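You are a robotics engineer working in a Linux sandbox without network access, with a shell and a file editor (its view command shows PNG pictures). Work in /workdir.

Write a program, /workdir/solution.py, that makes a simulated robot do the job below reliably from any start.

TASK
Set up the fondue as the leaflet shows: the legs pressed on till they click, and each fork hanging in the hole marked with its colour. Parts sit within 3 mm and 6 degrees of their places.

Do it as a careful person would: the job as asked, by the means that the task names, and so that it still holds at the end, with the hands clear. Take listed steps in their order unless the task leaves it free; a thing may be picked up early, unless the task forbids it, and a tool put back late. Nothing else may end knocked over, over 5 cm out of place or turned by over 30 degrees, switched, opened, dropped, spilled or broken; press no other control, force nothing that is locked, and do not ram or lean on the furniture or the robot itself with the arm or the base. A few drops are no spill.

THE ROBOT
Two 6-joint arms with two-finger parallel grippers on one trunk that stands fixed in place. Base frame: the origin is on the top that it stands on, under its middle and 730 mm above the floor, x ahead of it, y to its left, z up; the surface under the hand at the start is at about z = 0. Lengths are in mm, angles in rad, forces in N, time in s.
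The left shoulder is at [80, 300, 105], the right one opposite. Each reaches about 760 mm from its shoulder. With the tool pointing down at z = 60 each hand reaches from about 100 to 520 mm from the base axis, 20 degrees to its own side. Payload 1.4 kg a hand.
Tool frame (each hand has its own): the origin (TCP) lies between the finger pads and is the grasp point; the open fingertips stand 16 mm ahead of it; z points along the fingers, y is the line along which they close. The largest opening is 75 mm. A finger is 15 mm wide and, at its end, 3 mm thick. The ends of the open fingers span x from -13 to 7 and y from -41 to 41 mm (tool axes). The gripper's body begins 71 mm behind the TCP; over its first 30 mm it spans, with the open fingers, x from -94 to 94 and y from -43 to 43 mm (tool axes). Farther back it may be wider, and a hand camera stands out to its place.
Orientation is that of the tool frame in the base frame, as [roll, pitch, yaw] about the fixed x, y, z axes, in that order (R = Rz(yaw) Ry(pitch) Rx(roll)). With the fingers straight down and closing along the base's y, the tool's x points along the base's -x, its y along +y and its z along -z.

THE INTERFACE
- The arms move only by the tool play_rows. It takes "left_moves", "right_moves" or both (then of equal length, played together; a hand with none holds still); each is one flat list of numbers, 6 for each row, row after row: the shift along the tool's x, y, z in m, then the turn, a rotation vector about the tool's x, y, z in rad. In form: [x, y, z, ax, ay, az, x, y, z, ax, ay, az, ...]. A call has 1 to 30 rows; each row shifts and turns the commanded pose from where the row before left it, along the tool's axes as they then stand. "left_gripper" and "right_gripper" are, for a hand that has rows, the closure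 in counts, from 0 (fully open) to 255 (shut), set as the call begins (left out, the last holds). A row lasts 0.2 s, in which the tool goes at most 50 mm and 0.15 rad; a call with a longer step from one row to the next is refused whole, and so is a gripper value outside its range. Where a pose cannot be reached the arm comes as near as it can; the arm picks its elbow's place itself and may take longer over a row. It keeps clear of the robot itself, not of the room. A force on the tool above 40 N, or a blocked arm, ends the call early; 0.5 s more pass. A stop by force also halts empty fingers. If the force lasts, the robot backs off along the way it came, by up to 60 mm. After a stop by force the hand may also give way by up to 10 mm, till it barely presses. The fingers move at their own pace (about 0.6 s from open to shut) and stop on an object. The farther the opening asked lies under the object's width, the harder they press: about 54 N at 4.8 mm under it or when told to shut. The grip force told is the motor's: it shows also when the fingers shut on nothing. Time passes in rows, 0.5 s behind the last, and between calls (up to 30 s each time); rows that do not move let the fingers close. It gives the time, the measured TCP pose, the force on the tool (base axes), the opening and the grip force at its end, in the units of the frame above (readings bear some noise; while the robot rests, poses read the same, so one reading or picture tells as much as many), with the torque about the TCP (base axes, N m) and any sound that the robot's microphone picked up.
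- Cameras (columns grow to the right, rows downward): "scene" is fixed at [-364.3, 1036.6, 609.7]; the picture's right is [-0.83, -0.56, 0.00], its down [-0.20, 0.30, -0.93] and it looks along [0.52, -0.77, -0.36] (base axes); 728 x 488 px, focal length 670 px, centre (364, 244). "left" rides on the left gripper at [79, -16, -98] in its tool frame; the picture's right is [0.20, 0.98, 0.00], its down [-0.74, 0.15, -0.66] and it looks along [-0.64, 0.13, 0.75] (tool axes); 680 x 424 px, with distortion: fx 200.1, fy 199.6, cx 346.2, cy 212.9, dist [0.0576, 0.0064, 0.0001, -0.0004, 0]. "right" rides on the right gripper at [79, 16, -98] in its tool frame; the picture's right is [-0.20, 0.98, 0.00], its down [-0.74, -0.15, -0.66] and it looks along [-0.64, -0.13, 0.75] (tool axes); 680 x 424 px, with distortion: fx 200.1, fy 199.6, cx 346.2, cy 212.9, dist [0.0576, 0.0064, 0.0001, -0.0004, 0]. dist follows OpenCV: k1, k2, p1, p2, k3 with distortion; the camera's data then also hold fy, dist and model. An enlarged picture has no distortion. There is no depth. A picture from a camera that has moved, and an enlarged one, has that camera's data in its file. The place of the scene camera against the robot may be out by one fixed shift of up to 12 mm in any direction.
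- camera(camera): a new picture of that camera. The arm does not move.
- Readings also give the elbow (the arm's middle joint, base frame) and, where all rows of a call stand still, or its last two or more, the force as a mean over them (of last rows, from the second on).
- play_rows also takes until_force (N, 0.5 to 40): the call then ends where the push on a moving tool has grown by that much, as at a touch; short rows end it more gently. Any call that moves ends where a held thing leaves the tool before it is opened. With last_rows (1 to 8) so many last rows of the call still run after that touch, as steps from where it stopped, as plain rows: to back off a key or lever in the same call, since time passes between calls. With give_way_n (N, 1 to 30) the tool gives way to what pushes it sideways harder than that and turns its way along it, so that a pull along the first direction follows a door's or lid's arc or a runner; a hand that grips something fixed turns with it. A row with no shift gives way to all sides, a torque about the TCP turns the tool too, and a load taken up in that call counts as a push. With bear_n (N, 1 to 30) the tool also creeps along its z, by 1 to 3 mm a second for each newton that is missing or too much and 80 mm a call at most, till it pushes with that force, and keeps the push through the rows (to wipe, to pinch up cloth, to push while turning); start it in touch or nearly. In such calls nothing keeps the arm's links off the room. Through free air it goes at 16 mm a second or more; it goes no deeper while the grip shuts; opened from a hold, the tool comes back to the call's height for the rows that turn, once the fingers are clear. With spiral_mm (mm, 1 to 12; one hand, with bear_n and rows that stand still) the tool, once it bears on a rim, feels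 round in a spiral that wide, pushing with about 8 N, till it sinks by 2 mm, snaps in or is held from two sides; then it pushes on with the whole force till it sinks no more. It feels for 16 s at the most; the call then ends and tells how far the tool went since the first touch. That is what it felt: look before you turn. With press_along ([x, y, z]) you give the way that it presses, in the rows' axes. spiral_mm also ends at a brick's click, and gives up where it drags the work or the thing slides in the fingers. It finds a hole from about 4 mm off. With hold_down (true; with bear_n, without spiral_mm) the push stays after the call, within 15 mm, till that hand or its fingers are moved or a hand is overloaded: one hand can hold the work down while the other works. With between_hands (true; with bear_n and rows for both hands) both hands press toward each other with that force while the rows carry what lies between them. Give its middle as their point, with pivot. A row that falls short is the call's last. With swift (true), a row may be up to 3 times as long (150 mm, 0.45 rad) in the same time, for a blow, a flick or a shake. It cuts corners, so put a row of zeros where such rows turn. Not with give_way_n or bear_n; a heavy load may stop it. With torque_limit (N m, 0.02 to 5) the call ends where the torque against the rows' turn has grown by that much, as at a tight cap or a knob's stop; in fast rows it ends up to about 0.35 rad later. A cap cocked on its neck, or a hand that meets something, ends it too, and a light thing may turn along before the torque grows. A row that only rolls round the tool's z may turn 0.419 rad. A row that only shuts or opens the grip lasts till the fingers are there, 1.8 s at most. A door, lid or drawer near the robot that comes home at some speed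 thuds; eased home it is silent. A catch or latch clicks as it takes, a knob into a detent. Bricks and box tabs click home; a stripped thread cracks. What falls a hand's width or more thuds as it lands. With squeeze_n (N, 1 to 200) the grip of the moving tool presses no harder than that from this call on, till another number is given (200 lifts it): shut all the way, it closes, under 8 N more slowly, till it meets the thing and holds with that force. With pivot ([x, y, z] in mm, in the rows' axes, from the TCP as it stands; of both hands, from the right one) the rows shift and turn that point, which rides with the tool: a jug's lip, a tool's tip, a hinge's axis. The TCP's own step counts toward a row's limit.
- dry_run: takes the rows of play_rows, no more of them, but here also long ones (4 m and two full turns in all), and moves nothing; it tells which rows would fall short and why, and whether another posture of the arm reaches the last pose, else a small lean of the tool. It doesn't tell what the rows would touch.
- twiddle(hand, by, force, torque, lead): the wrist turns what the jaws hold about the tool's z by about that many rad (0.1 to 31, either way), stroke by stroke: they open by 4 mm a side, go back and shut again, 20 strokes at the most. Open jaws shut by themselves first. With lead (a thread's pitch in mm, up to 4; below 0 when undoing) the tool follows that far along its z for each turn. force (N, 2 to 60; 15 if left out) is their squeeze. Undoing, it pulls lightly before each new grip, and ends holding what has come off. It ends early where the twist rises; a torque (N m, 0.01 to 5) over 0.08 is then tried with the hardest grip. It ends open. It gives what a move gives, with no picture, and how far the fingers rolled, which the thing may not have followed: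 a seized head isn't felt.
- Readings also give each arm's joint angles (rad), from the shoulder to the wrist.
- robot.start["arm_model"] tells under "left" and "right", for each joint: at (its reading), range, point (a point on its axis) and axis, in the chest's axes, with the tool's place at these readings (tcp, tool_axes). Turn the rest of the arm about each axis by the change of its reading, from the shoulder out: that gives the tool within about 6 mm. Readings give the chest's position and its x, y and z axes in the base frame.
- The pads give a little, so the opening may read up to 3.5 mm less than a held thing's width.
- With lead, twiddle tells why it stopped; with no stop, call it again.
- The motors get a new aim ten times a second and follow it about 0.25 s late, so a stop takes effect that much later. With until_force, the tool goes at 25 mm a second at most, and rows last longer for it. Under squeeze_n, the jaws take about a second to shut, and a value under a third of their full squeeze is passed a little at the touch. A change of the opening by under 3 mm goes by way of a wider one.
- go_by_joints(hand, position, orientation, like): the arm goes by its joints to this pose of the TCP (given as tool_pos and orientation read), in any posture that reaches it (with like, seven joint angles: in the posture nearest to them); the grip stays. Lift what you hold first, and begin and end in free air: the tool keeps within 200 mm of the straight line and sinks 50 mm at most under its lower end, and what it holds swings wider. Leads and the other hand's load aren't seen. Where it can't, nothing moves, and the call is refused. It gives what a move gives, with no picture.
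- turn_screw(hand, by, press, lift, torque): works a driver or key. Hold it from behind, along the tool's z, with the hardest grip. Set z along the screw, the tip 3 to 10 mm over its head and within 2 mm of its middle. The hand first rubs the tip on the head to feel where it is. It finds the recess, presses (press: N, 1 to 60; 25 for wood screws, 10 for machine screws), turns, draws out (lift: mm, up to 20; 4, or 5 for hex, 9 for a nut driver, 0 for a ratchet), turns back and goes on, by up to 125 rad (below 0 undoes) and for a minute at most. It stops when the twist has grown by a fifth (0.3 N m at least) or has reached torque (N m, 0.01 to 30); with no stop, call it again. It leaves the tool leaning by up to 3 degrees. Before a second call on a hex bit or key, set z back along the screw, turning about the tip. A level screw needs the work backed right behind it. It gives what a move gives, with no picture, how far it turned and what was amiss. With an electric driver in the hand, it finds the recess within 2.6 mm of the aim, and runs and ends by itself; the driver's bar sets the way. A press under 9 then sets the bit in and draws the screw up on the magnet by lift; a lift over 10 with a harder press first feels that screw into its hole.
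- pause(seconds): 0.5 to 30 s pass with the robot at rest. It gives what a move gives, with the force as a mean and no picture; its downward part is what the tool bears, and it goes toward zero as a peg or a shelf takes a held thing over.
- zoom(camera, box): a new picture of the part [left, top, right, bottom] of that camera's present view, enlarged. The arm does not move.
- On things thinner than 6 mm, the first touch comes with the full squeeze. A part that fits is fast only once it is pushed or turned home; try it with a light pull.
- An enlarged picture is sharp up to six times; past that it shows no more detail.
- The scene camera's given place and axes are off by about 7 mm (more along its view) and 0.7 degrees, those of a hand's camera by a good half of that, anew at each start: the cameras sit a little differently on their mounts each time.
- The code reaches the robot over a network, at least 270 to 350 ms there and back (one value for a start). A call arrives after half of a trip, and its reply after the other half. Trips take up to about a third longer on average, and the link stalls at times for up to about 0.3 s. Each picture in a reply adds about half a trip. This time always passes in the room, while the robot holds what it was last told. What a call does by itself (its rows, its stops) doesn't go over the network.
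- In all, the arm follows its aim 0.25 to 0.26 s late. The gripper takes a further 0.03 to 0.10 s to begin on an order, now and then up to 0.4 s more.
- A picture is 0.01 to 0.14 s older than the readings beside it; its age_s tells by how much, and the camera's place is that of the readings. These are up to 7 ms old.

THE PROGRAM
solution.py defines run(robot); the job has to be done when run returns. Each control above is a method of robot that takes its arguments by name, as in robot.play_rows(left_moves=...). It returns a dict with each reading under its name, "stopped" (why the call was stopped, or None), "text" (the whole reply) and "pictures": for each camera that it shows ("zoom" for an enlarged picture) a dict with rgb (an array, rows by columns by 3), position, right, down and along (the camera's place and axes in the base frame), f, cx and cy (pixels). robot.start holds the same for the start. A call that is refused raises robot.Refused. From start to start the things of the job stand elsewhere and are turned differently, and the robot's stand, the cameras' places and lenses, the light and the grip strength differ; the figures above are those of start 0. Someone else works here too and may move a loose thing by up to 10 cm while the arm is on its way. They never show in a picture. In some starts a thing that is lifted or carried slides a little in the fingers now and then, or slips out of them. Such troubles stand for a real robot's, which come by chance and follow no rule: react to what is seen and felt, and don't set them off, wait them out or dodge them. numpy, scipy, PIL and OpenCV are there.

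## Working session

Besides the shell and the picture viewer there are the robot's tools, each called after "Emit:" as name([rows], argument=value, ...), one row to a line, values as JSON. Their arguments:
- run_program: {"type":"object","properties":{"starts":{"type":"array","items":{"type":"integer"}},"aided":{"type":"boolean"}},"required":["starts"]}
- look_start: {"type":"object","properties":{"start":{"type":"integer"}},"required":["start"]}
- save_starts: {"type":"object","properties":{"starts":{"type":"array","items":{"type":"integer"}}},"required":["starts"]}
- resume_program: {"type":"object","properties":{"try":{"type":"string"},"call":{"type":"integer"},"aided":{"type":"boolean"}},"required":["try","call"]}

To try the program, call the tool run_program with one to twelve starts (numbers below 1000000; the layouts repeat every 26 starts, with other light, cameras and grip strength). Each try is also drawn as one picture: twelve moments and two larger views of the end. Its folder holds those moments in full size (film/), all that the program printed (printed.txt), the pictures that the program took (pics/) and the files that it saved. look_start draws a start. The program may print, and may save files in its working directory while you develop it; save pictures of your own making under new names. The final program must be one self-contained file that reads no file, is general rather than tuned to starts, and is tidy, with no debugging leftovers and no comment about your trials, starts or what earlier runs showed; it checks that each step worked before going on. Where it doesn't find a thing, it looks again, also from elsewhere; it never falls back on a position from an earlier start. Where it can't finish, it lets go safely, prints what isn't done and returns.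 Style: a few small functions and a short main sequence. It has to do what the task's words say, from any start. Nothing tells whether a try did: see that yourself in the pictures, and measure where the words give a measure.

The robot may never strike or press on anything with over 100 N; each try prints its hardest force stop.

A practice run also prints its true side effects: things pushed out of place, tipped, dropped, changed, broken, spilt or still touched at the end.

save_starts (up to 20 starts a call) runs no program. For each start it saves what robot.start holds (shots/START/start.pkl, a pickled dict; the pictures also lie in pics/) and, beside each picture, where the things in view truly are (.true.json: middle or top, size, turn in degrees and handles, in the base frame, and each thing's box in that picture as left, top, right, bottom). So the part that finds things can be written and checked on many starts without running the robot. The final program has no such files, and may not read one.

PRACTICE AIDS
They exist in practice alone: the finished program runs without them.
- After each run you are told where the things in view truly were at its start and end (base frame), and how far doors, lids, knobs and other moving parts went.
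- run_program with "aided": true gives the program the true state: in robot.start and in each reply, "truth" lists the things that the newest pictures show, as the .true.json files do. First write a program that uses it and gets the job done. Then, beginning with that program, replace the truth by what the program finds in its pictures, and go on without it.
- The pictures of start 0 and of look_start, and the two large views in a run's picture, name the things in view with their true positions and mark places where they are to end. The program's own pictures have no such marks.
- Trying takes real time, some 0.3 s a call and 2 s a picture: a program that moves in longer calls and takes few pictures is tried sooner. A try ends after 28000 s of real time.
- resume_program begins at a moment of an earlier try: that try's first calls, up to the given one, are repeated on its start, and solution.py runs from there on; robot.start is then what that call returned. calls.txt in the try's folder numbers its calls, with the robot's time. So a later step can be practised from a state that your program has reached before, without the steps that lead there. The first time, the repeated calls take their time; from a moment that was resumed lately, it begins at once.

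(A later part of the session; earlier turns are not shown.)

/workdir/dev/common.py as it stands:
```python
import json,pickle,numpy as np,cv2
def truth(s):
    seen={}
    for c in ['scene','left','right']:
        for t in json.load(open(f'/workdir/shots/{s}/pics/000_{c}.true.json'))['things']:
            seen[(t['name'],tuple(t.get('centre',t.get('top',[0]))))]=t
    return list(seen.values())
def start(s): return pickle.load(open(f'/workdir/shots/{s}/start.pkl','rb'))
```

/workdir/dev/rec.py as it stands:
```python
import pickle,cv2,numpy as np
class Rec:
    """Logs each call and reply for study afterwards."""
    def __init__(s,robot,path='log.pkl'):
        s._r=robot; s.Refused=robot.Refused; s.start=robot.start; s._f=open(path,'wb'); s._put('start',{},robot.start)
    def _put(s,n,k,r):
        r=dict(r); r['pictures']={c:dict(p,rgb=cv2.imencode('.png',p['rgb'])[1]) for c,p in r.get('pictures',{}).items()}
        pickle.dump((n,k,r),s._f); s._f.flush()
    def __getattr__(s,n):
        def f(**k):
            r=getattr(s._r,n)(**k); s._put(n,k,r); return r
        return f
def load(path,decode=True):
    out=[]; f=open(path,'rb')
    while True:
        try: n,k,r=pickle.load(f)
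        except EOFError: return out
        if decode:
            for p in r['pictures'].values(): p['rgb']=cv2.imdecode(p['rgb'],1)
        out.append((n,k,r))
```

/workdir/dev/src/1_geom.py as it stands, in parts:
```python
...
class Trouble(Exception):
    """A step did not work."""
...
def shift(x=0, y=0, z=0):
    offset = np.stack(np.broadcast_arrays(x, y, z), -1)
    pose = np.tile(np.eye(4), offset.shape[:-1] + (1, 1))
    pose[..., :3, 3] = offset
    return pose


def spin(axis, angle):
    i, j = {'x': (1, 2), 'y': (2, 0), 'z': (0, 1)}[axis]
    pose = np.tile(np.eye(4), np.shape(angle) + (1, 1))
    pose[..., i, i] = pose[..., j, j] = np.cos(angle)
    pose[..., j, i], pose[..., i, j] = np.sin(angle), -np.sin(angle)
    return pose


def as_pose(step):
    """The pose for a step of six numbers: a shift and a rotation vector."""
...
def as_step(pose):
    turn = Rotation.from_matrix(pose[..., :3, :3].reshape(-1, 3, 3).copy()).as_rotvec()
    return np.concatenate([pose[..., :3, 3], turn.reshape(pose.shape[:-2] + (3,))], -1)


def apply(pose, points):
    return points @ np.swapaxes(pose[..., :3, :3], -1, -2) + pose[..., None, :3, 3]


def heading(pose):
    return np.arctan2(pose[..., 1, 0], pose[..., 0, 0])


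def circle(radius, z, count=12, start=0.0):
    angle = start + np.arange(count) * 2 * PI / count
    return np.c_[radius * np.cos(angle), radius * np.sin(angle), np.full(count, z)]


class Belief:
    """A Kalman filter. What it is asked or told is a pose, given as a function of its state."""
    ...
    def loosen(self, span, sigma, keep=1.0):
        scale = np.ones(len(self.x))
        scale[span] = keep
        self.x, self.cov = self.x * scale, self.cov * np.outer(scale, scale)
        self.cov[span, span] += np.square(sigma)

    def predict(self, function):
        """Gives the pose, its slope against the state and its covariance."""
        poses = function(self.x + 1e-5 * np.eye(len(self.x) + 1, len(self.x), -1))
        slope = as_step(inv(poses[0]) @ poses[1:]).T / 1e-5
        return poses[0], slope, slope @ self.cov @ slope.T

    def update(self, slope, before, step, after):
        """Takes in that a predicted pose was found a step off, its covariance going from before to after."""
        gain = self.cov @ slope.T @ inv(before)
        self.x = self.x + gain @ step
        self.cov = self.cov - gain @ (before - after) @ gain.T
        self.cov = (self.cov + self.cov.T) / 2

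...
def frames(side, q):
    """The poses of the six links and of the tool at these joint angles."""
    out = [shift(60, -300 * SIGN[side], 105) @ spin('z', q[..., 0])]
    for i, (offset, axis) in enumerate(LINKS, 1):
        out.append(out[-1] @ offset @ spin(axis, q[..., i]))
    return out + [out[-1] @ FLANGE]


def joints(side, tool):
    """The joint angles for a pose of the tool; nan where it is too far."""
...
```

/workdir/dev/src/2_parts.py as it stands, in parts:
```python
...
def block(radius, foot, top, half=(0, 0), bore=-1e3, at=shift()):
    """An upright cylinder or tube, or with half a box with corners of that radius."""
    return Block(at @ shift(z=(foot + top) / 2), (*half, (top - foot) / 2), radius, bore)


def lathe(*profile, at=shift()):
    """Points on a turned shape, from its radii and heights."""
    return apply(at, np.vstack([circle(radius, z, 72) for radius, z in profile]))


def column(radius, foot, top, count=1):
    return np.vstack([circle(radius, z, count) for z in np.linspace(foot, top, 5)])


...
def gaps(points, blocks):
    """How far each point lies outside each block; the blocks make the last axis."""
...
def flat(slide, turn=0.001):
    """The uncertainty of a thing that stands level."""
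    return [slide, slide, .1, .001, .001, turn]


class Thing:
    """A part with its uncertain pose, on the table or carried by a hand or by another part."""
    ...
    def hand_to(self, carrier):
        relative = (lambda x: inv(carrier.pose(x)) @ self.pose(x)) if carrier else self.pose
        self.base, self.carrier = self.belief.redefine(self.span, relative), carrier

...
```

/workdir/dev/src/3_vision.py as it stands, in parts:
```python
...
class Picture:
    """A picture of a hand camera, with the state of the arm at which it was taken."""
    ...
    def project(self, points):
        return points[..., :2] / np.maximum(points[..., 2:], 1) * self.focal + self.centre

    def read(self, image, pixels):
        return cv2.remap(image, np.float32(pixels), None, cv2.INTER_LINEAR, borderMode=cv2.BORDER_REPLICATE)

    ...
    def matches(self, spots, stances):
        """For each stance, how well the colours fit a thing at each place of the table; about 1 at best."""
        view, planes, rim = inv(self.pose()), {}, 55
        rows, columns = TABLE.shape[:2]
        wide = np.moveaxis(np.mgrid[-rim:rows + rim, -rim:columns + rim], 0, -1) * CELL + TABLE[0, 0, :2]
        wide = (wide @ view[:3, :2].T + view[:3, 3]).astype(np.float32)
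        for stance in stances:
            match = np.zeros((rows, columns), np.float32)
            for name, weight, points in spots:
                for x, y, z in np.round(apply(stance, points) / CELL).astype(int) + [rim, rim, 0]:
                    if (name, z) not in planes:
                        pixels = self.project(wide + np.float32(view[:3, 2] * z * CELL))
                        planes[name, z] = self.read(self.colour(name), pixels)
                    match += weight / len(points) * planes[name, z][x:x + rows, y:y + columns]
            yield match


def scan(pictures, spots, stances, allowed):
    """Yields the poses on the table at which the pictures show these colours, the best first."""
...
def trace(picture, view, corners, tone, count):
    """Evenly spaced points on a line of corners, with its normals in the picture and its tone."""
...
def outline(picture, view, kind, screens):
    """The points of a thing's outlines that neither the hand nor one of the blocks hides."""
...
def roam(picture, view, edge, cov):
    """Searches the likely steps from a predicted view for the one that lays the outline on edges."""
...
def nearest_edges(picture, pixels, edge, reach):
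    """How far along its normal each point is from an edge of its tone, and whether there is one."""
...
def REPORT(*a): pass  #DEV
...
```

```bash
cd /workdir/dev/src
cat > 4_arm.py <<'E'
# ---------------------------------------------------------------- moving

SLACK = np.array([.002, .002, .002, .003, .003, .003])       # errors of the joints that change as they move
HOME = np.array([0, -.5, 1.75, 1.5, 0, 0])
ARM_BALLS = {0: [(0, 0, -70, 42), (20, 0, 0, 50)],           # link: x, y, z and radius of the balls that cover it
             1: [(0, 0, 70, 36), (0, 0, 130, 36), (0, 0, 200, 36), (0, 0, 264, 50)],
             2: [(-55, 0, 50, 45), (-60, 0, 120, 30), (-60, 0, 180, 30), (-60, 0, 245, 42)],
             3: [(-55, 0, 74, 38), (0, 0, 74, 34)],
             6: [(-44, 0, -125, 32), (-44, 0, -90, 32), (10, 0, -110, 16), (45, 0, -110, 16)]
             + [(x, y, -72, 18) for x in (-78, -44, -10) for y in (-28, 28)]}
POST = [block(52, 0, 45), block(42, 45, 110)] + [block(32, z, z + 50, at=shift(23 - .354 * z))
                                                 for z in range(110, 560, 50)]


class Arm:
    """One arm: its readings, its errors as far as they are known, and its moves."""

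    def __init__(self, robot, belief, side):
        self.robot, self.belief, self.side = robot, belief, side
        self.offsets, self.slack = belief.add([.03] * 6), belief.add(SLACK)
        self.stand = belief.add([8, 8, 8, .015, .025, .01])
        self.camera = belief.add([3, 3.5, 5, .006, .006, .006])
        self.white, self.bias, self.held, self.text = np.ones(3, np.float32), np.zeros(6), None, ''
        self.take(robot.start)
        self.aim, self.seen = frames(side, self.q)[-1], self.q

    def take(self, reply):
        tool = shift(*reply[self.side + '_tool_pos'])
        tool[:3, :3] = Rotation.from_euler('xyz', reply[self.side + '_orientation']).as_matrix()
        self.q, self.opening = joints(self.side, tool), reply[self.side + '_opening']
        self.text += reply.get('text', '')
        self.force = np.array(reply[self.side + '_ft_force'])  #DEV

    def mount(self, x=None):
        return MOUNT[self.side] @ as_pose((self.belief.x if x is None else x)[..., self.camera])

    def links(self, x=None, q=None):
        x, q = self.belief.x if x is None else x, self.q if q is None else q
        stand = as_pose(x[..., self.stand])
        return [stand @ link for link in frames(self.side, q + x[..., self.offsets] + x[..., self.slack])]

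    def pose(self, x=None, q=None):
        """Where the tool truly is."""
        return self.links(x, q)[-1]

    def solve(self, tool):
        """The joint readings at which the tool truly has this pose."""
        x = self.belief.x
        return joints(self.side, inv(as_pose(x[self.stand])) @ tool) - x[self.offsets] - x[self.slack]

    def relax(self, q):
        """Lets the belief forget the joints' slack, as far as they have moved since the last picture."""
        keep, self.seen = np.exp(-norm(q - self.seen) / .3), q
        self.belief.loosen(self.slack, SLACK * np.sqrt(1 - keep ** 2), keep)

    def balls(self, q, extra=()):
        """Middles and radii of balls that cover the arm, and of further ones given in the tool's frame."""
        links = self.links(q=q)
        groups = [(i, np.reshape(balls, (-1, 4))) for i, balls in [*ARM_BALLS.items(), (6, extra)]]
        return (np.concatenate([apply(links[i], balls[:, :3]) for i, balls in groups], -2),
                np.concatenate([balls[:, 3] for _, balls in groups]))

    def rows(self, path, pace):
        """The rows that lead the aim through these joint angles, and the aim after each."""
        rows, aims, start = [], [self.aim], joints(self.side, self.aim)
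        for q in np.array(path) + self.bias:
            tools = frames(self.side, np.linspace(start, q, 21))[-1]
            steps = as_step(inv(tools[:-1]) @ tools[1:]) * 20
            count = int(max(norm(steps[:, :3], axis=1).max(), norm(steps[:, 3:], axis=1).max() * 250) / pace) + 1
            for tool in frames(self.side, np.linspace(start, q, count + 1)[1:])[-1]:
                rows.append(np.round(as_step(inv(aims[-1]) @ tool) / [1e3, 1e3, 1e3, 1, 1, 1], 4))
                aims.append(aims[-1] @ as_pose(rows[-1] * [1e3, 1e3, 1e3, 1, 1, 1]))
            start = q
        return rows, aims[1:]

    def play(self, path, pace=30, **options):
        if not np.isfinite(path).all():
            raise Trouble('a pose is out of reach')
        rows, aims = self.rows(path, pace)
        for i in range(0, len(rows), 30):
            reply = self.robot.play_rows(**{self.side + '_moves': np.ravel(rows[i:i + 30]).tolist()}, **options)
            self.take(reply)
            self.aim = aims[i:i + 30][-1]
            if reply['stopped']:
                self.aim = frames(self.side, self.q + self.bias)[-1]
                raise Trouble(reply['stopped'])

    def grip(self, opening):
        here = joints(self.side, self.aim) - self.bias
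        self.play([here] * 3, **{self.side + '_gripper': int(round(255 * (1 - opening / 75)))})

    def shiver(self, path):
        """Follows the path with a small, dying tremor, which frees the joints of their friction."""
        path = np.concatenate([path, [path[-1]] * 8])
        size = np.r_[np.full(len(path) - 9, 1.6), np.linspace(1.8, .6, 8), 0] * (-1) ** np.arange(len(path))
        self.play(path + size[:, None] * FRICTION * [1, 1, -1, -1, -1, 1] * 1.2)

    def settle(self, tool, within=.8):
        """Brings the tool to this pose, learning on the way how far its load pulls it off the aim."""
        q = self.solve(tool)
        for _ in range(4):
            self.shiver([q])
            miss = as_step(inv(tool) @ self.pose())
            DEBUG('  settle', miss[:3], np.degrees(miss[3:]), 'bias', self.bias * 1e3, 'F', self.force)  #DEV
            error = q - self.q
            self.bias = self.bias + error - np.clip(.75 * error, -.002, .002)
            if norm(miss * [1, 1, .4, 60, 60, 60]) < within:
                return

    def glide(self, tool, pace=6):
        """Moves the tool in a straight line."""
        start = self.pose()
        step = as_step(inv(start) @ tool)
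        path = self.solve(start @ as_pose(np.linspace(0, step, int(norm(step[:3]) / pace) + 3)))
        self.play(path[1:] + FRICTION * np.clip(np.diff(path, axis=0) / .001, -1, 1))

    def picture(self, points=None):
        """An enlarged picture of the part of the view that holds these points."""
        lens = self.robot.start['pictures'][self.side]
        size = np.array(lens['rgb'].shape[1::-1])
        middle, half = size / 2, size / 2
        if points is not None:
            seen = apply(inv(self.pose() @ self.mount()), points)
            rays = np.clip(seen[:, :2] / np.maximum(seen[:, 2:], 10), -2, 2)
            pixels = rays * (1 + .06 * (rays ** 2).sum(1, keepdims=True)) * lens['f'] + [lens['cx'], lens['cy']]
            low, high = np.clip(pixels.min(0), 0, size), np.clip(pixels.max(0), 0, size)
            half = size / 2 * np.clip(((high - low) / size).max(), .2, 1)
            middle = np.clip((low + high) / 2, half, size - half)
        box = [int(v) for v in np.r_[middle - half, middle + half]]
        return Picture(self, self.robot.zoom(camera=self.side, box=box)['pictures']['zoom'])


def hand_balls(opening, kind=None, pose=None):
    """Balls that cover the fingers and a thing of that kind held at that pose in the tool's frame."""
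    balls = [np.c_[front + share * (back - front), np.linspace(1, 5, 6)]
             for front, back in (finger_edges(opening, side) for side in (-1, 1)) for share in (0, .33, .67, 1)]
    for b in kind.blocks if kind else []:
        for z in np.linspace(-b.half[2], b.half[2], 2 + int(b.half[2] / 10)):
            points = apply(pose @ b.pose, circle(b.radius, z, 3 + int(b.radius / 5)))
            balls.append(np.c_[points, np.zeros(len(points))])
    return np.vstack(balls)


def clearance(arm, q, extra, blocks):
    """How far the arm stays from the blocks, the table and itself; below 0 where it cannot have the posture."""
    room = np.full(q.shape[:-1], -50.0)
    valid = ((q > LOW) & (q < HIGH)).all(-1)
    found = []
    for some in np.array_split(q[valid], valid.sum() // 40 + 1) if valid.any() else []:
        middles, radii = arm.balls(some, extra)
        outside = np.minimum(gaps(middles[:, 2:], blocks).min(-1), middles[:, 2:, 2]) - radii[2:]
        apart = norm(middles[:, 10:, None] - middles[:, None, :5], axis=-1) - radii[10:, None] - radii[:5]
        found += list(np.minimum(outside.min(1), apart.min((1, 2)) - 10))
    room[valid] = found
    return room


def route(arm, goal, extra, blocks):
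    """Joint angles of a short way to the goal that keeps well clear of everything."""
    start = np.clip(arm.q, LOW + .002, HIGH - .002)
    ends = clearance(arm, np.array([start, goal]), extra, blocks)

    def crowding(ways, count):
        q = np.moveaxis(np.linspace(ways[:, :-1], ways[:, 1:], count, False), 0, 2).reshape(len(ways), -1, 6)
        wanted = np.minimum(ends[0] + 80 * norm(q - start, axis=-1), ends[1] + 80 * norm(q - goal, axis=-1))
        return np.maximum(np.minimum(wanted, 28) - clearance(arm, q, extra, blocks), 0)

    ways = np.linspace(start, goal, 4)[None]
    for attempt in range(16):
        lack = crowding(ways[:1], 40).max()
        if lack < 3 + attempt:
            DEBUG('  route', attempt, 'ends', ends, 'lack %.1f' % lack)  #DEV
            return ways[0, 1:]
        trials = np.resize(ways, (40, 4, 6))
        vias = trials[:, 1:3]
        vias += RANDOM.random((40, 1, 1)) ** (1 + attempt) * (HOME - vias) * [0, 1, 1, 1, 0, 0]
        vias += RANDOM.normal(size=vias.shape) * RANDOM.uniform(.02, .25, (40, 1, 1))
        ways = np.concatenate([ways, np.clip(trials, LOW + .002, HIGH - .002)])
        lack = crowding(ways, 10)
        length = norm(np.diff(ways, axis=1), axis=-1).sum(1)
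        ways = ways[np.argsort(lack.max(1) + 3 * lack.mean(1) + 2 * length)[:4]]
    raise Trouble('there is no clear way')


E
cat > 5_task.py <<'E'
# ---------------------------------------------------------------- the table

class Table:
    """What is known of the arms and of the things on the table."""

    def __init__(self, robot):
        self.belief = Belief()
        self.arms = [Arm(robot, self.belief, side) for side in SIGN]
        self.things, self.fixed, self.views = [], list(POST), []

    def blocks(self, but=()):
        return self.fixed + [b for thing in self.things if thing not in but for b in thing.blocks()]

    def obstacles(self, arm, but=()):
        """All that this arm must not touch once the other one is parked."""
        other = next(a for a in self.arms if a is not arm)
        return self.blocks(but) + [block(r, -r, r, at=shift(*m)) for m, r in zip(*other.balls(parked(other)))][:14]

    def travel(self, arm, goal):
        load = (arm.held.kind, inv(arm.pose()) @ arm.held.pose()) if arm.held else ()
        way = route(arm, goal, hand_balls(arm.opening, *load), self.obstacles(arm, [arm.held]))
        arm.play(way, 18 if arm.held else 30)

    def park(self, but=None):
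        for arm in self.arms:
            if arm is not but and norm(arm.q - parked(arm)) > .1:
                self.travel(arm, parked(arm))

    def observe(self, picture, thing):
        """Whether the picture shows the thing near where it is believed; None if it is hidden there."""
        picture.arm.relax(picture.q)
        screens = self.blocks([thing])
        picture.name = thing.name  #DEV
        return fit(self.belief, picture, lambda x: inv(picture.pose(x)) @ thing.pose(x),
                   lambda view: outline(picture, view, thing.kind, screens))

    def look(self, arm, thing, *others):
        doubt = 3 * np.sqrt(self.belief.predict(lambda x: inv(arm.pose(x)) @ thing.pose(x))[2][:3, :3].trace()) + 5
        points = apply(thing.pose(), np.vstack([points[::6] for _, points in thing.kind.outlines]))
        picture = arm.picture(np.vstack([points + way * doubt for way in np.r_[np.eye(3), -np.eye(3)]]))
        for other in others:
            self.observe(picture, other)
        return self.observe(picture, thing)

    def survey(self, turn=0.0):
        """Takes pictures of the whole table from high up, with one arm after the other."""
        self.views = []
        for arm in self.arms:
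            self.park(arm)
            way = SIGN[arm.side]
            for yaw, wrist in (-.7, 1), (-.2, 1), (.4, 1), (.6, -1), (-.1, -1), (-.7, -1):
                self.travel(arm, HOME + way * np.array([yaw + turn, 0, 0, 0, -.6 * wrist, 1.9 * wrist]))
                self.views.append(arm.picture())

    def spot(self, thing, stances, near, within):
        """Whether the survey's pictures show the thing: its colours propose a place, its outline proves it."""
        taken = [b._replace(bore=-1e3) for b in self.blocks([thing])]
        allowed = norm(TABLE[..., :2] - near, axis=-1) < within
        allowed[allowed] = gaps(TABLE[allowed] + [0, 0, thing.height + 10], taken).min(-1) > 1
        for pose, _ in zip(scan(self.views, thing.kind.spots, stances, allowed), range(8)):
            before = self.belief.x.copy(), self.belief.cov.copy()
            thing.put(pose, flat(8 if self.things else 25, .06 if len(stances) > 1 else .001))
            views = sorted(self.views, key=lambda view: norm((inv(view.pose()) @ pose)[:2, 3] + [0, 150]))
            seen = [self.observe(view, thing) for view in views] if thing.kind.outlines else [True]
            DEBUG('spot', thing.name, pose[:2, 3], round(np.degrees(heading(pose))), ''.join({None: '', True: '+', False: '-'}[s] for s in seen))  #DEV
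            if seen.count(True) > seen.count(False):
                return True
            self.belief.x, self.belief.cov = before
        return False

    def find(self, name, kind, height=0, near=(250, 0), within=1000):
        thing = Thing(self.belief, name, kind, height)
        for turn in (.2, -.2, None):
            if self.spot(thing, shift(z=height) @ spin('z', kind.turns), near, within):
                self.things.append(thing)
                return thing
            if turn:
                self.survey(turn)
        raise Trouble(f'the {name} is nowhere to be seen')


def parked(arm):
    return HOME - [.7 * SIGN[arm.side], 0, 0, 0, 0, 0]


def tune_camera(table, arm):
    """Takes the camera's colour cast from the survey, and its place on the hand from the fingers' outline."""
    views = [view for view in table.views if view.arm is arm]
    pixels = np.vstack([view.rgb[view.free > 0][::9] for view in views]) + 1
    arm.white = np.median(pixels / pixels.mean(1, keepdims=True), 0)
    for view in views:
        lines = [line for side in (-1, 1) for front, back in [finger_edges(view.opening, side)]
                 for line in (front[::side], back[:5][::-side])]
        free, view.free = view.free, np.ones_like(view.free)
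        view.rgb /= arm.white
        view.name = 'fingers'  #DEV
        fit(table.belief, view, lambda x: inv(arm.mount(x)),
            lambda pose: Edge(*map(np.vstack, zip(*(trace(view, pose, line, 'dim', 40) for line in lines)))))
        view.free = free


def row_of(things):
    """The pose on the table of the rack in which these things stand in a row."""
    places = np.array([thing.pose()[:2, 3] for thing in things])
    along = np.linalg.svd(places - places.mean(0))[2][0]
    return shift(*places.mean(0)) @ spin('z', np.arctan(along[1] / along[0]))


def find_kit(table):
    """Finds all parts, and notes the racks that hold them and the unknown room beyond the legs."""
    for arm in table.arms:
        arm.play([HOME + arm.q * [1, 0, 0, 0, 0, 1], parked(arm)])
    table.survey()
    for arm in table.arms:
        tune_camera(table, arm)
    board = table.find('board', BOARD)
    middle = board.pose()[:2, 3]
    ring = table.find('ring', RING, 14, middle, 600)
    forks = {c: table.find(c + ' fork', FORK[c], 15, middle, 600) for c in COLOURS}
    legs = [table.find('leg', LEG, 12, middle, 600)]
    legs += [table.find('leg', LEG, 12, legs[0].pose()[:2, 3], 150) for _ in range(3)]
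    pegs, holder, rest = row_of(legs), row_of(forks.values()), ring.pose()
    beyond = pegs @ shift(y=-215 * np.sign((inv(pegs) @ board.pose())[1, 3]))
    table.fixed += [block(0, 0, 20, (95, 22), at=pegs), block(0, 0, 136, (200, 150), at=shift(*beyond[:2, 3])),
                    block(0, 0, 86, (98, 15), at=holder), block(0, 0, 10, (98, 30), at=holder),
                    block(0, -14, 0, (6, 51), at=rest)] + [block(0, -14, 0, (90, 6), at=rest @ shift(y=y)) for y in (-45, 45)]
    pot, cup, light = (table.find(name, kind, 0, middle, 600)
                       for name, kind in (('pot', POT), ('cup', CUP), ('tea light', LIGHT)))
    table.find('leaflet', LEAFLET, 0, middle, 400)
    return board, cup, light, legs, ring, pot, forks


E
cd ..; cat > t3.py <<'E'
import glob,sys,time
exec(''.join(open(f).read() for f in sorted(glob.glob('src/[1-6]_*.py'))))
from rec import load; from common import truth
np.set_printoptions(precision=1,suppress=True,linewidth=200)
def offline(path):
    L=load(path)
    class R: start=L[0][2]
    table=Table(R); Arm.play=lambda *a,**k:None; tr={}
    def survey(turn=0):
        if turn: raise Trouble('resurvey')
        for n,k,r in L:
            if 't' in r: last=r
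            for t in r.get('truth',[]):
                if 'centre' in t: tr[(t['name'],tuple(t['centre']))]=t
            if n=='zoom' and k['box'][:3]==[0,0,680]:
                a=table.arms[k['camera']=='right']; a.take(last); table.views.append(Picture(a,r['pictures']['zoom']))
            if len(table.views)==12: break
    table.survey=survey; return table,tr
if __name__=='__main__':
  for s in [int(a) for a in sys.argv[1:]]:
    out=[]; t0=time.time()
    def DEBUG(*a): out.append('%.1f'%a[2] if a[0]=='candidate' else a[1][:5]+a[4]+' ')
    table,tr=offline(sorted(glob.glob(f'../runs/*_start{s}/log.pkl'))[-1])
    try: find_kit(table)
    except Trouble as e: out.append('TROUBLE')
    E=[]
    for t in table.things:
        c=(t.pose()@shift({'pot':40.5,'leaflet':96}.get(t.name,0)))[:2,3]; C=[x for x in list(tr.values())+truth(s%26) if x['name'].split()[-1]==t.name.split()[-1]]
        if C: x=min(C,key=lambda x:norm(x['centre'][:2]-c)); E.append((t,c,np.array(x['centre'][:2]),x['yaw']))
    M=cv2.estimateAffinePartial2D(np.array([e[1] for e in E]),np.array([e[2] for e in E]),method=cv2.LMEDS)[0]; a=np.degrees(np.arctan2(M[1,0],M[0,0]))
    E=[(t.name,norm(M@np.r_[c,1]-x),(np.degrees(heading(t.pose()))+a-y-(0 if t.name=='pot' else 90)+180)%360-180 if len(t.kind.turns)>1 else 0) for t,c,x,y in E]
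    print(s,'%.0fs'%(time.time()-t0),''.join(out),'scale %.3f'%norm(M[:,0]),['%s e%.0f y%.0f'%e for e in E if e[1]>3 or abs(e[2])>2.5],flush=True)
E
(python3 t3.py 26 27 28 29 30 31 32 33 > /tmp/a.txt 2>&1 &  python3 t3.py 34 35 36 37 40 41 49 51 > /tmp/b.txt 2>&1; wait); cat /tmp/a.txt /tmp/b.txt
```

```text
Traceback (most recent call last):
  File "/workdir/dev/t3.py", line 24, in <module>
    try: find_kit(table)
         ~~~~~~~~^^^^^^^
  File "<string>", line 762, in find_kit
  File "<string>", line 707, in find
  File "<string>", line 693, in spot
  File "<string>", line 336, in scan
  File "<string>", line 328, in matches
ValueError: operands could not be broadcast together with shapes (170,420) (170,0) (170,420) 
Traceback (most recent call last):
  File "/workdir/dev/t3.py", line 24, in <module>
    try: find_kit(table)
         ~~~~~~~~^^^^^^^
  File "<string>", line 762, in find_kit
  File "<string>", line 707, in find
  File "<string>", line 693, in spot
  File "<string>", line 336, in scan
  File "<string>", line 328, in matches
ValueError: operands could not be broadcast together with shapes (170,420) (170,0) (170,420) 
```

```bash
cd /workdir/dev; sed -i 's/inv(self.pose()), {}, 55/inv(self.pose()), {}, 60/' src/3_vision.py; export OMP_NUM_THREADS=1 OPENBLAS_NUM_THREADS=1
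cat > all3.sh <<'E'
export OMP_NUM_THREADS=1 OPENBLAS_NUM_THREADS=1
(python3 t3.py 26 27 28 29 30 31 32 33 > /tmp/a.txt 2>&1 &  python3 t3.py 34 35 36 37 40 41 49 51 > /tmp/b.txt 2>&1; wait); cat /tmp/a.txt /tmp/b.txt
E
bash all3.sh
```

```text
26 9s 2.9board+++++++ 4.1ring+++++++ 2.6yello++++++ 2.4green++++++ 3.5blue ++++++ 2.6red f++++++ 1.9leg++++ 1.7leg+- 1.6leg++++ 1.7leg+- 1.4leg-+- 1.4leg- 1.4leg+++ 1.7leg+- 1.4leg-- 1.4leg- 1.4leg+++ 0.9pot+++++ 4.0cup++++++ 1.8tea l-------- 1.4tea l++ 1.0leafl+  scale 0.999 []
27 9s 3.8board+++++++ 3.5ring+++++++ 2.9yello++++++ 3.9green++++++ 3.4blue ++++++ 3.8red f++-+-+ 1.5leg-- 1.2leg++ 0.9leg+ 0.8leg+ 0.8leg 0.8leg+++ 1.8pot++++++ 3.7cup++++++ 3.1tea l++++ 1.7leafl+  scale 0.997 ['leg e4 y0', 'leaflet e17 y3']
28 9s 2.6board+++++++ 4.5ring++++++++ 3.3yello++++++ 3.2green+++++ 3.1blue +++++ 2.8red f+++++ 1.8leg+++ 1.5leg+++ 1.6leg+ 0.9leg+ 1.4pot+++++- 3.5cup++++++ 2.7tea l++++ 0.9leafl+  scale 0.993 []
29 10s 2.3board+++++++ 3.6ring++++++++ 3.7yello++++++ 3.4green++++-+ 4.6blue ++++++ 3.6red f++++++ 1.4leg++ 1.2leg++ 0.9leg++ 0.7leg--+ 0.6leg+ 1.9pot--+++++ 3.2cup+++++ 2.4tea l+++ 1.2leafl+  scale 0.993 ['tea light e3 y0']
30 9s 1.9board++++++- 4.1ring++++++++ 2.8yello++++++ 3.1green++++++ 4.6blue ++++++ 3.7red f++++++ 1.1leg++ 1.0leg++ 0.9leg++ 0.8leg+ 1.2pot++++++ 3.1cup++++++ 4.3tea l++++++ 1.3leafl+  scale 0.995 ['leg e11 y0', 'leaflet e14 y3']
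31 8s 5.3board+++++++ 4.8ring+++++++ 3.1yello+++++ 2.2green++++ 3.7blue +++++++ 2.6red f+++++ 2.1leg+++ 1.8leg+++ 2.0leg+++ 1.5leg++ 1.1pot+++++ 4.0cup++++++ 1.5tea l++ 1.4leafl+  scale 0.993 ['pot e4 y-1']
32 9s 1.6board++++++- 4.7ring+++++++ 3.9yello++++++ 3.9green++++++ 4.8blue ++++++ 4.1red f++++++ 1.2leg--- 1.0leg++--- 1.0leg+- 0.8leg++ 0.7leg++ 0.6leg++ 0.6leg+ 2.5pot+-+++++ 3.0cup++-+++ 1.8tea l+++ 1.1leafl+  scale 0.995 ['board e1 y-13', 'leg e11 y0', 'leaflet e16 y1']
33 8s 2.3board+++++++ 4.2ring+++++++ 4.0yello++++++ 3.1green++++++ 3.5blue +++++ 3.7red f++++++ 1.6leg++ 1.3leg++ 1.1leg++ 0.8leg++ 1.0pot+++++++ 2.0cup+++ 3.6tea l+++++ 1.6leafl+  scale 0.997 ['pot e5 y1', 'leaflet e14 y1']
34 9s 2.9board+++++++ 3.9ring+++++++ 3.5yello++++++ 4.1green++++++ 4.6blue ++++++ 3.9red f++++++ 1.4leg++ 1.2leg++ 1.1leg- 1.0leg++ 0.8leg+ 1.6pot++-+++ 2.0cup+++-++ 3.9tea l+++++ 1.3leafl+  scale 0.993 ['pot e5 y1']
35 10s 3.8board+++++++ 3.8ring++++++++ 3.4yello+-++++ 2.8green++++ 4.1blue ++++++ 2.5red f+++++ 1.7leg+++ 1.7leg+ 1.6leg+++ 0.8leg--+ 0.7leg+- 0.7leg+ 1.1pot++++++ 3.5cup++++++ 4.3tea l++++++ 0.9leafl+  scale 0.998 []
36 10s 2.1board++++++- 2.8ring+++++- 2.5yello++++++ 4.1green++++++ 4.7blue ++++++ 4.2red f++++++ 1.3leg++ 1.1leg++ 1.1leg+- 0.8leg++ 1.1leg+ 2.9pot--+++++ 4.1cup++++-+ 2.4tea l++++ 1.0leafl+  scale 0.995 ['leaflet e7 y4']
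37 6s 1.7board++++++- 4.4ring+++++++ 1.9yello++++++ 3.5green++++++ 4.1blue ++++++ 4.5red f++++++ 1.2leg+-- 1.1leg+---- 1.0leg-+-- 0.9leg-+-- 0.9leg+- 0.8leg-- 0.8leg--- 0.7leg--- 0.7TROUBLE scale 1.003 []
40 9s 1.9board+++ 4.6ring++++++++ 0.6yello+ 1.6green++ 1.5blue +- 1.1blue -+ 0.6blue + 1.5red f-- 0.7red f+ 2.5leg++++-+ 2.8leg+-+++ 2.6leg++ 2.7leg++ 1.0pot++ 0.7cup+ 0.7tea l+ 1.2leafl+  scale 1.002 ['cup e4 y0', 'leaflet e21 y3']
41 9s 3.2board+++++++ 5.1ring++++++++ 3.1yello++++++ 2.6green+++++ 2.6blue +++++ 2.7red f++++++ 2.1leg+++ 1.5leg 1.2leg++ 1.5leg 0.9leg++ 1.5leg 0.7leg+ 1.3pot+++++ 1.3cup++ 3.9tea l+++++ 0.9leafl+  scale 0.997 []
49 8s 1.9board+++++++ 8.3ring++++++++ 2.1yello+-+ 1.7green+++ 2.2blue +++ 1.6red f++ 2.8leg+++++ 2.4leg++++++ 2.3leg++++++ 2.0leg+ 0.7pot+++ 2.1cup+++ 1.4tea l++ 1.5leafl+  scale 1.000 ['board e1 y18', 'leg e8 y0']
51 8s 2.3board+++++++ 3.3ring++++++- 1.6yello++++++ 2.2green+++++ 2.5blue ++++++ 2.1red f++++ 1.3leg+++ 1.1leg+ 1.1leg+++ 1.0leg+++ 1.0pot+-++- 1.1cup++ 3.9tea l++++++ 1.2leafl+  scale 0.993 ['leg e4 y0']
```

```bash
cd /workdir/dev; cat > ed.py <<'E'
def sub(f,*pairs):
    p='/workdir/dev/src/'+[x for x in __import__('os').listdir('/workdir/dev/src') if x.startswith(str(f))][0]; s=open(p).read()
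    for a,b in zip(pairs[::2],pairs[1::2]):
        if isinstance(a,tuple):
            i=s.index(a[0]); j=s.index(a[1],i) if a[1] else len(s); s=s[:i]+b+s[j:]
        else:
            assert s.count(a)==1,(s.count(a),a); s=s.replace(a,b)
    open(p,'w').write(s)
E
python3 - <<'E'
from ed import sub
sub(3,('    step = roam(picture','def REPORT'),'''    scale = picture.focal / np.median(apply(view, edge.points)[:, 2])
    noise = np.hypot(.4, .15 * scale)
    step = np.r_[roam(picture, view, edge, cov), 0]          # the last number: how much too wide the outline looks
    prior = inv(block_diag(cov, (.7 * noise) ** 2))
    for reach in (6, 4, 3, 3):
        edge = edges_at(view @ as_pose(step[:6]))
        if len(edge.points) < 12:
            return None
        pixels = picture.project(apply(view @ as_pose(step[:6] + 1e-5 * np.eye(7, 6, -1)), edge.points))
        pull = np.c_[((pixels[1:] - pixels[0]) * edge.normals).sum(-1).T / 1e-5, np.ones(len(edge.points))]
        offset, found = nearest_edges(picture, pixels[0], edge, reach * noise)
        wanted = offset + pull[:, :6] @ step[:6]
        for _ in range(4):
            miss = (wanted - pull @ step) / noise
            weight = found / (1 + (2 * miss / reach) ** 2) ** 2 / noise ** 2 / max(2, len(found) / 40)
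            after = inv(prior + pull.T * weight @ pull)
            step = after @ (pull.T * weight @ wanted)
    support, surprise = np.mean(found & (abs(miss) < 2.5)), step @ prior @ step
    good = bool(support > least and surprise < 30)
    REPORT(picture, view, step, edge, offset, found & (abs(miss) < 2.5), support, surprise, good, scale)  #DEV
    if good:
        belief.update(slope, cov, step[:6], after[:6, :6])
    return good


''')
sub(2,'''[('brown', .5, circle(42, 16)), ('brown', .8, circle(88, 16)), ('brown', -1, circle(116, 8)),
              ('brown', -.3, circle(67.2, 23, 4, PI / 4))], np.radians(np.arange(-45, 45, 3)))''',
'''[('brown', .6, circle(42, 16)), ('brown', .9, circle(88, 16, 24)), ('brown', -1, circle(116, 8, 24))]
             + [('brown', -.2, apply(pin, column(1.5, 17, 27, 3))) for pin in PINS], np.radians(np.arange(-45, 45, 3)))''',
"POT = Kind(",'''PEG_BOARD = Kind([block(0, 0, 20, (95, 22))], [('dim', lathe((7.5, 8), (7.5, 70), at=peg)) for peg in PEGS],
                 [(name, weight / 6, apply(peg, points)) for peg in PEGS for name, weight, points in LEG.spots]
                 + [('tan', .6, np.array([[x, y, 20] for x in (-88, -46, 0, 46, 88) for y in (-12, 12)])),
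                    ('tan', -.4, np.array([[x, y, 10] for x in (-112, -46, 46, 112) for y in (-38, 38)]))],
                 np.radians(np.arange(-90, 90, 4)))
POT = Kind(''',
"HANDLE = ","PEGS = [shift(x, 0, 12) for x in (-69, -23, 23, 69)]\nHANDLE = ")
sub(5,('def row_of',None),'''def find_kit(table):
    """Finds all parts, the racks that hold them and the leaflet, and notes the unknown room beyond the legs."""
    for arm in table.arms:
        arm.play([HOME + arm.q * [1, 0, 0, 0, 0, 1], parked(arm)])
    table.survey()
    for arm in table.arms:
        tune_camera(table, arm)
    board = table.find('board', BOARD)
    middle = board.pose()[:2, 3]
    ring = table.find('ring', RING, 14, middle, 600)
    forks = {c: table.find(c + ' fork', FORK[c], 15, middle, 600) for c in COLOURS}
    table.spot(board, spin('z', BOARD.turns), board.pose()[:2, 3], 4)    # its pins show once the cameras agree
    pegs = table.find('peg board', PEG_BOARD, 0, middle, 600)
    legs = [table.add('leg', LEG, peg, [.4, .4, .2, .015, .015, .001], pegs) for peg in PEGS]
    places = np.array([fork.pose()[:2, 3] for fork in forks.values()])
    along = np.linalg.svd(places - places.mean(0))[2][0]
    holder = table.add('fork holder', HOLDER, shift(*places.mean(0)) @ spin('z', np.arctan2(*along[::-1])), flat(1))
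    rest = table.add('ring rest', REST, ring.pose(), flat(1))
    holder.hand_to(forks['red']), holder.loosen(flat(0))  #DEV
    beyond = pegs.pose()[:2, 3] + [0, 215 * np.sign(pegs.pose()[1, 3] - middle[1])]
    table.fixed.append(block(0, 0, 136, (250, 150), at=shift(*beyond)))
    pot, cup, light = (table.find(name, kind, 0, middle, 600)
                       for name, kind in (('pot', POT), ('cup', CUP), ('tea light', LIGHT)))
    table.find('leaflet', LEAFLET, 0, middle, 400)
    return board, cup, light, legs, ring, pot, forks


''',
"    def find(self",'''    def add(self, name, kind, pose, sigma, carrier):
        thing = Thing(self.belief, name, kind)
        thing.put(pose, sigma, carrier)
        self.things.append(thing)
        return thing

    def find(self''',
('    holder = table.add','    beyond = '),'''    holder = shift(*places.mean(0)) @ spin('z', np.arctan2(along[1], along[0]))
    table.add('fork holder', HOLDER, inv(forks['red'].pose()) @ holder, flat(1), forks['red']).hand_to(None)
    table.add('ring rest', REST, shift(), flat(1), ring).hand_to(None)
''')
sub(2,"LEAFLET = Kind(",'''HOLDER = Kind([block(0, 0, 86, (98, 15)), block(0, 0, 10, (98, 30))], [], [], [])
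REST = Kind([block(0, -14, 0, (6, 51))] + [block(0, -14, 0, (90, 6), at=shift(y=y)) for y in (-45, 45)], [], [], [])
LEAFLET = Kind(''')
E
bash all3.sh | sed 's/yello.*red f[+-]*//'; python3 - <<'E'
import sys; sys.path.insert(0,'/workdir/dev')
from common import *
for s in range(26):
    T=truth(s); L=sorted(t['centre'][:2] for t in T if t['name']=='fondue leg'); S=sorted((t['centre'][1],t['centre'][0]) for t in T if t['name']=='lamp slat'); B=[t['centre'][:2] for t in T if t['name']=='light bulb']; G=[t['centre'][1] for t in T if t['name']=='sample sign']
    print(s,L[0],L[-1],S[:1],B,G,end=' | ')
E
```

```text
26 13s 2.1board+++++++ 3.8ring+++++++ 2.6 6.3board+++++++ 2.3peg b++++ 0.8pot+++++ 4.1cup++++++ 1.6tea l-------- 1.4tea l++ 1.1leafl+  scale 1.003 ['peg board e0 y-90']
27 16s 2.3board+++++++ 3.5ring+++++++ 2.7 5.5board+++++++ 0.9peg b+++ 1.8pot++++++ 3.7cup++++++ 3.1tea l++++ 1.7leafl+  scale 1.000 ['peg board e1 y-90', 'leaflet e17 y3']
28 16s 1.8board+++++++ 4.4ring++++++++ 3.2 4.9board+++++++ 1.4peg b+++ 1.4pot++++++ 3.4cup++++++ 2.8tea l++++ 1.0leafl+  scale 0.996 ['peg board e1 y-90']
29 17s 1.4board+++++++ 3.5ring++++++++ 4.2 4.7board+++++++ 1.2peg b++ 1.8pot-++++++ 3.2cup+++++ 2.5tea l+++ 1.1leafl+  scale 0.997 ['peg board e0 y-90']
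30 14s 1.0board++++++- 3.9ring++++++++ 3.1 3.7board++++++- 1.2peg b++ 1.4pot++++++ 3.2cup++++++ 4.3tea l++++++ 1.4leafl+  scale 1.000 ['peg board e1 y-89', 'leaflet e13 y4']
31 17s 3.9board+++++++ 4.6ring+++++++ 3.1 4.5board+++++++ 2.2peg b+++ 1.1pot-++++ 3.9cup++++++ 1.5tea l++ 1.9leafl+  scale 0.997 ['peg board e0 y-90']
32 17s 0.9board++++++- 4.8ring+++++++ 3.4 2.0board+++++++ 1.2peg b++ 2.4pot+++++++ 3.0cup++++++ 1.8tea l+++ 1.1leafl+  scale 1.002 ['peg board e0 y-89', 'leaflet e19 y1']
33 19s 1.5board+++++++ 4.1ring+++++++ 4.2 4.7board+++++++ 1.5peg b++- 1.0pot++-++++ 2.1cup+++ 3.6tea l+++++ 1.5leafl+  scale 1.001 ['peg board e0 y-89', 'pot e5 y0', 'cup e3 y0', 'leaflet e14 y1']
34 13s 1.6board+++++++ 3.8ring+++++++ 3.7 3.6board+++++++ 1.4peg b++ 1.6pot++++++ 2.0cup++++++ 4.0tea l+++++ 1.4leafl+  scale 0.998 ['peg board e0 y-90', 'pot e3 y-0']
35 17s 2.7board+++++++ 3.6ring++++++++ 3.8 4.2board+++++++ 1.1peg b+++ 1.2pot++++++ 3.6cup++++++ 4.3tea l++++++ 1.1leafl+  scale 1.003 ['peg board e1 y-90']
36 17s 1.1board++++++- 2.6ring++++++ 3.0 3.7board+++++++ 1.4peg b++ 2.7pot+++++++ 4.1cup++++++ 2.4tea l+++ 1.0leafl+  scale 1.000 ['peg board e0 y-90', 'leaflet e8 y4']
37 18s 1.3board++++++- 4.3ring+++++++ 1.9 3.6board++++++- 1.4peg b+++ 1.9pot+++++++ 3.9cup++++++ 1.9tea l++ 1.4leafl+  scale 1.002 ['board e0 y9', 'peg board e1 y-89']
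40 14s 1.3board+++ 4.6ring++++++++ 0.6 1.6board++++ 4.3peg b+++++++ 1.0pot++ 0.7cup+ 0.7tea l+ 1.2leafl+  scale 1.009 ['peg board e1 y-91', 'leaflet e18 y3']
41 16s 2.0board+++++++ 5.1ring++++++++ 3.0 4.6board+++++++ 1.3peg b++++ 1.4pot+++++ 1.3cup++ 3.9tea l+++++ 0.9leafl+  scale 1.001 ['peg board e432 y-10']
49 18s 0.9board+++++++ 8.0ring++++++++ 2.0 6.1board+++++++ 2.5peg b+++++++ 0.8pot+++ 2.0cup+++ 1.4tea l++ 1.6leafl+  scale 1.004 ['peg board e0 y-90']
51 19s 1.2board+++++++ 4.0ring++++++- 1.6 5.1board+++++++ 1.4peg b+++++ 1.0pot++++- 1.1cup++ 3.8tea l++++++ 1.2leafl+  scale 0.998 ['peg board e1 y-90']
0 [216.0, 383.0] [354.0, 389.0] [(490.0, 404.0)] [] [] | 1 [155.0, 484.0] [293.0, 495.0] [] [] [-495.0] | 2 [145.0, 429.0] [282.0, 441.0] [(540.0, 404.0)] [] [-545.0] | 3 [116.0, 480.0] [254.0, 485.0] [] [] [-495.0] | 4 [225.0, 522.0] [362.0, 504.0] [] [] [-495.0] | 5 [199.0, 400.0] [337.0, 388.0] [] [] [] | 6 [247.0, 521.0] [385.0, 524.0] [] [] [-495.0] | 7 [231.0, 502.0] [369.0, 502.0] [] [] [-495.0] | 8 [283.0, 517.0] [375.0, 521.0] [] [] [-495.0] | 9 [145.0, 457.0] [283.0, 452.0] [(540.0, 404.0)] [] [] | 10 [136.0, 510.0] [274.0, 506.0] [] [] [-495.0] | 11 [248.0, 506.0] [385.0, 490.0] [] [[245.0, 605.0]] [] | 12 [140.0, 499.0] [278.0, 492.0] [] [] [-495.0] | 13 [287.0, 378.0] [419.0, 418.0] [] [] [] | 14 [195.0, -89.0] [333.0, -79.0] [(104.0, 404.0)] [] [] | 15 [292.0, 472.0] [429.0, 452.0] [] [[245.0, 555.0]] [] | 16 [259.0, 476.0] [395.0, 502.0] [] [[245.0, 605.0]] [] | 17 [87.0, 500.0] [178.0, 482.0] [] [] [-495.0] | 18 [269.0, 400.0] [406.0, 419.0] [] [[245.0, 505.0]] [] | 19 [206.0, 401.0] [342.0, 421.0] [] [[245.0, 505.0]] [] | 20 [138.0, 529.0] [276.0, 526.0] [] [] [-495.0] | 21 [277.0, 484.0] [415.0, 485.0] [] [[245.0, 605.0]] [] | 22 [320.0, 405.0] [458.0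, 415.0] [(490.0, 404.0)] [] [] | 23 [184.0, 179.0] [319.0, 209.0] [(290.0, 404.0)] [] [] | 24 [171.0, 499.0] [309.0, 498.0] [] [] [-495.0] | 25 [301.0, 394.0] [439.0, 397.0] [(490.0, 404.0)] [] [] | 
```

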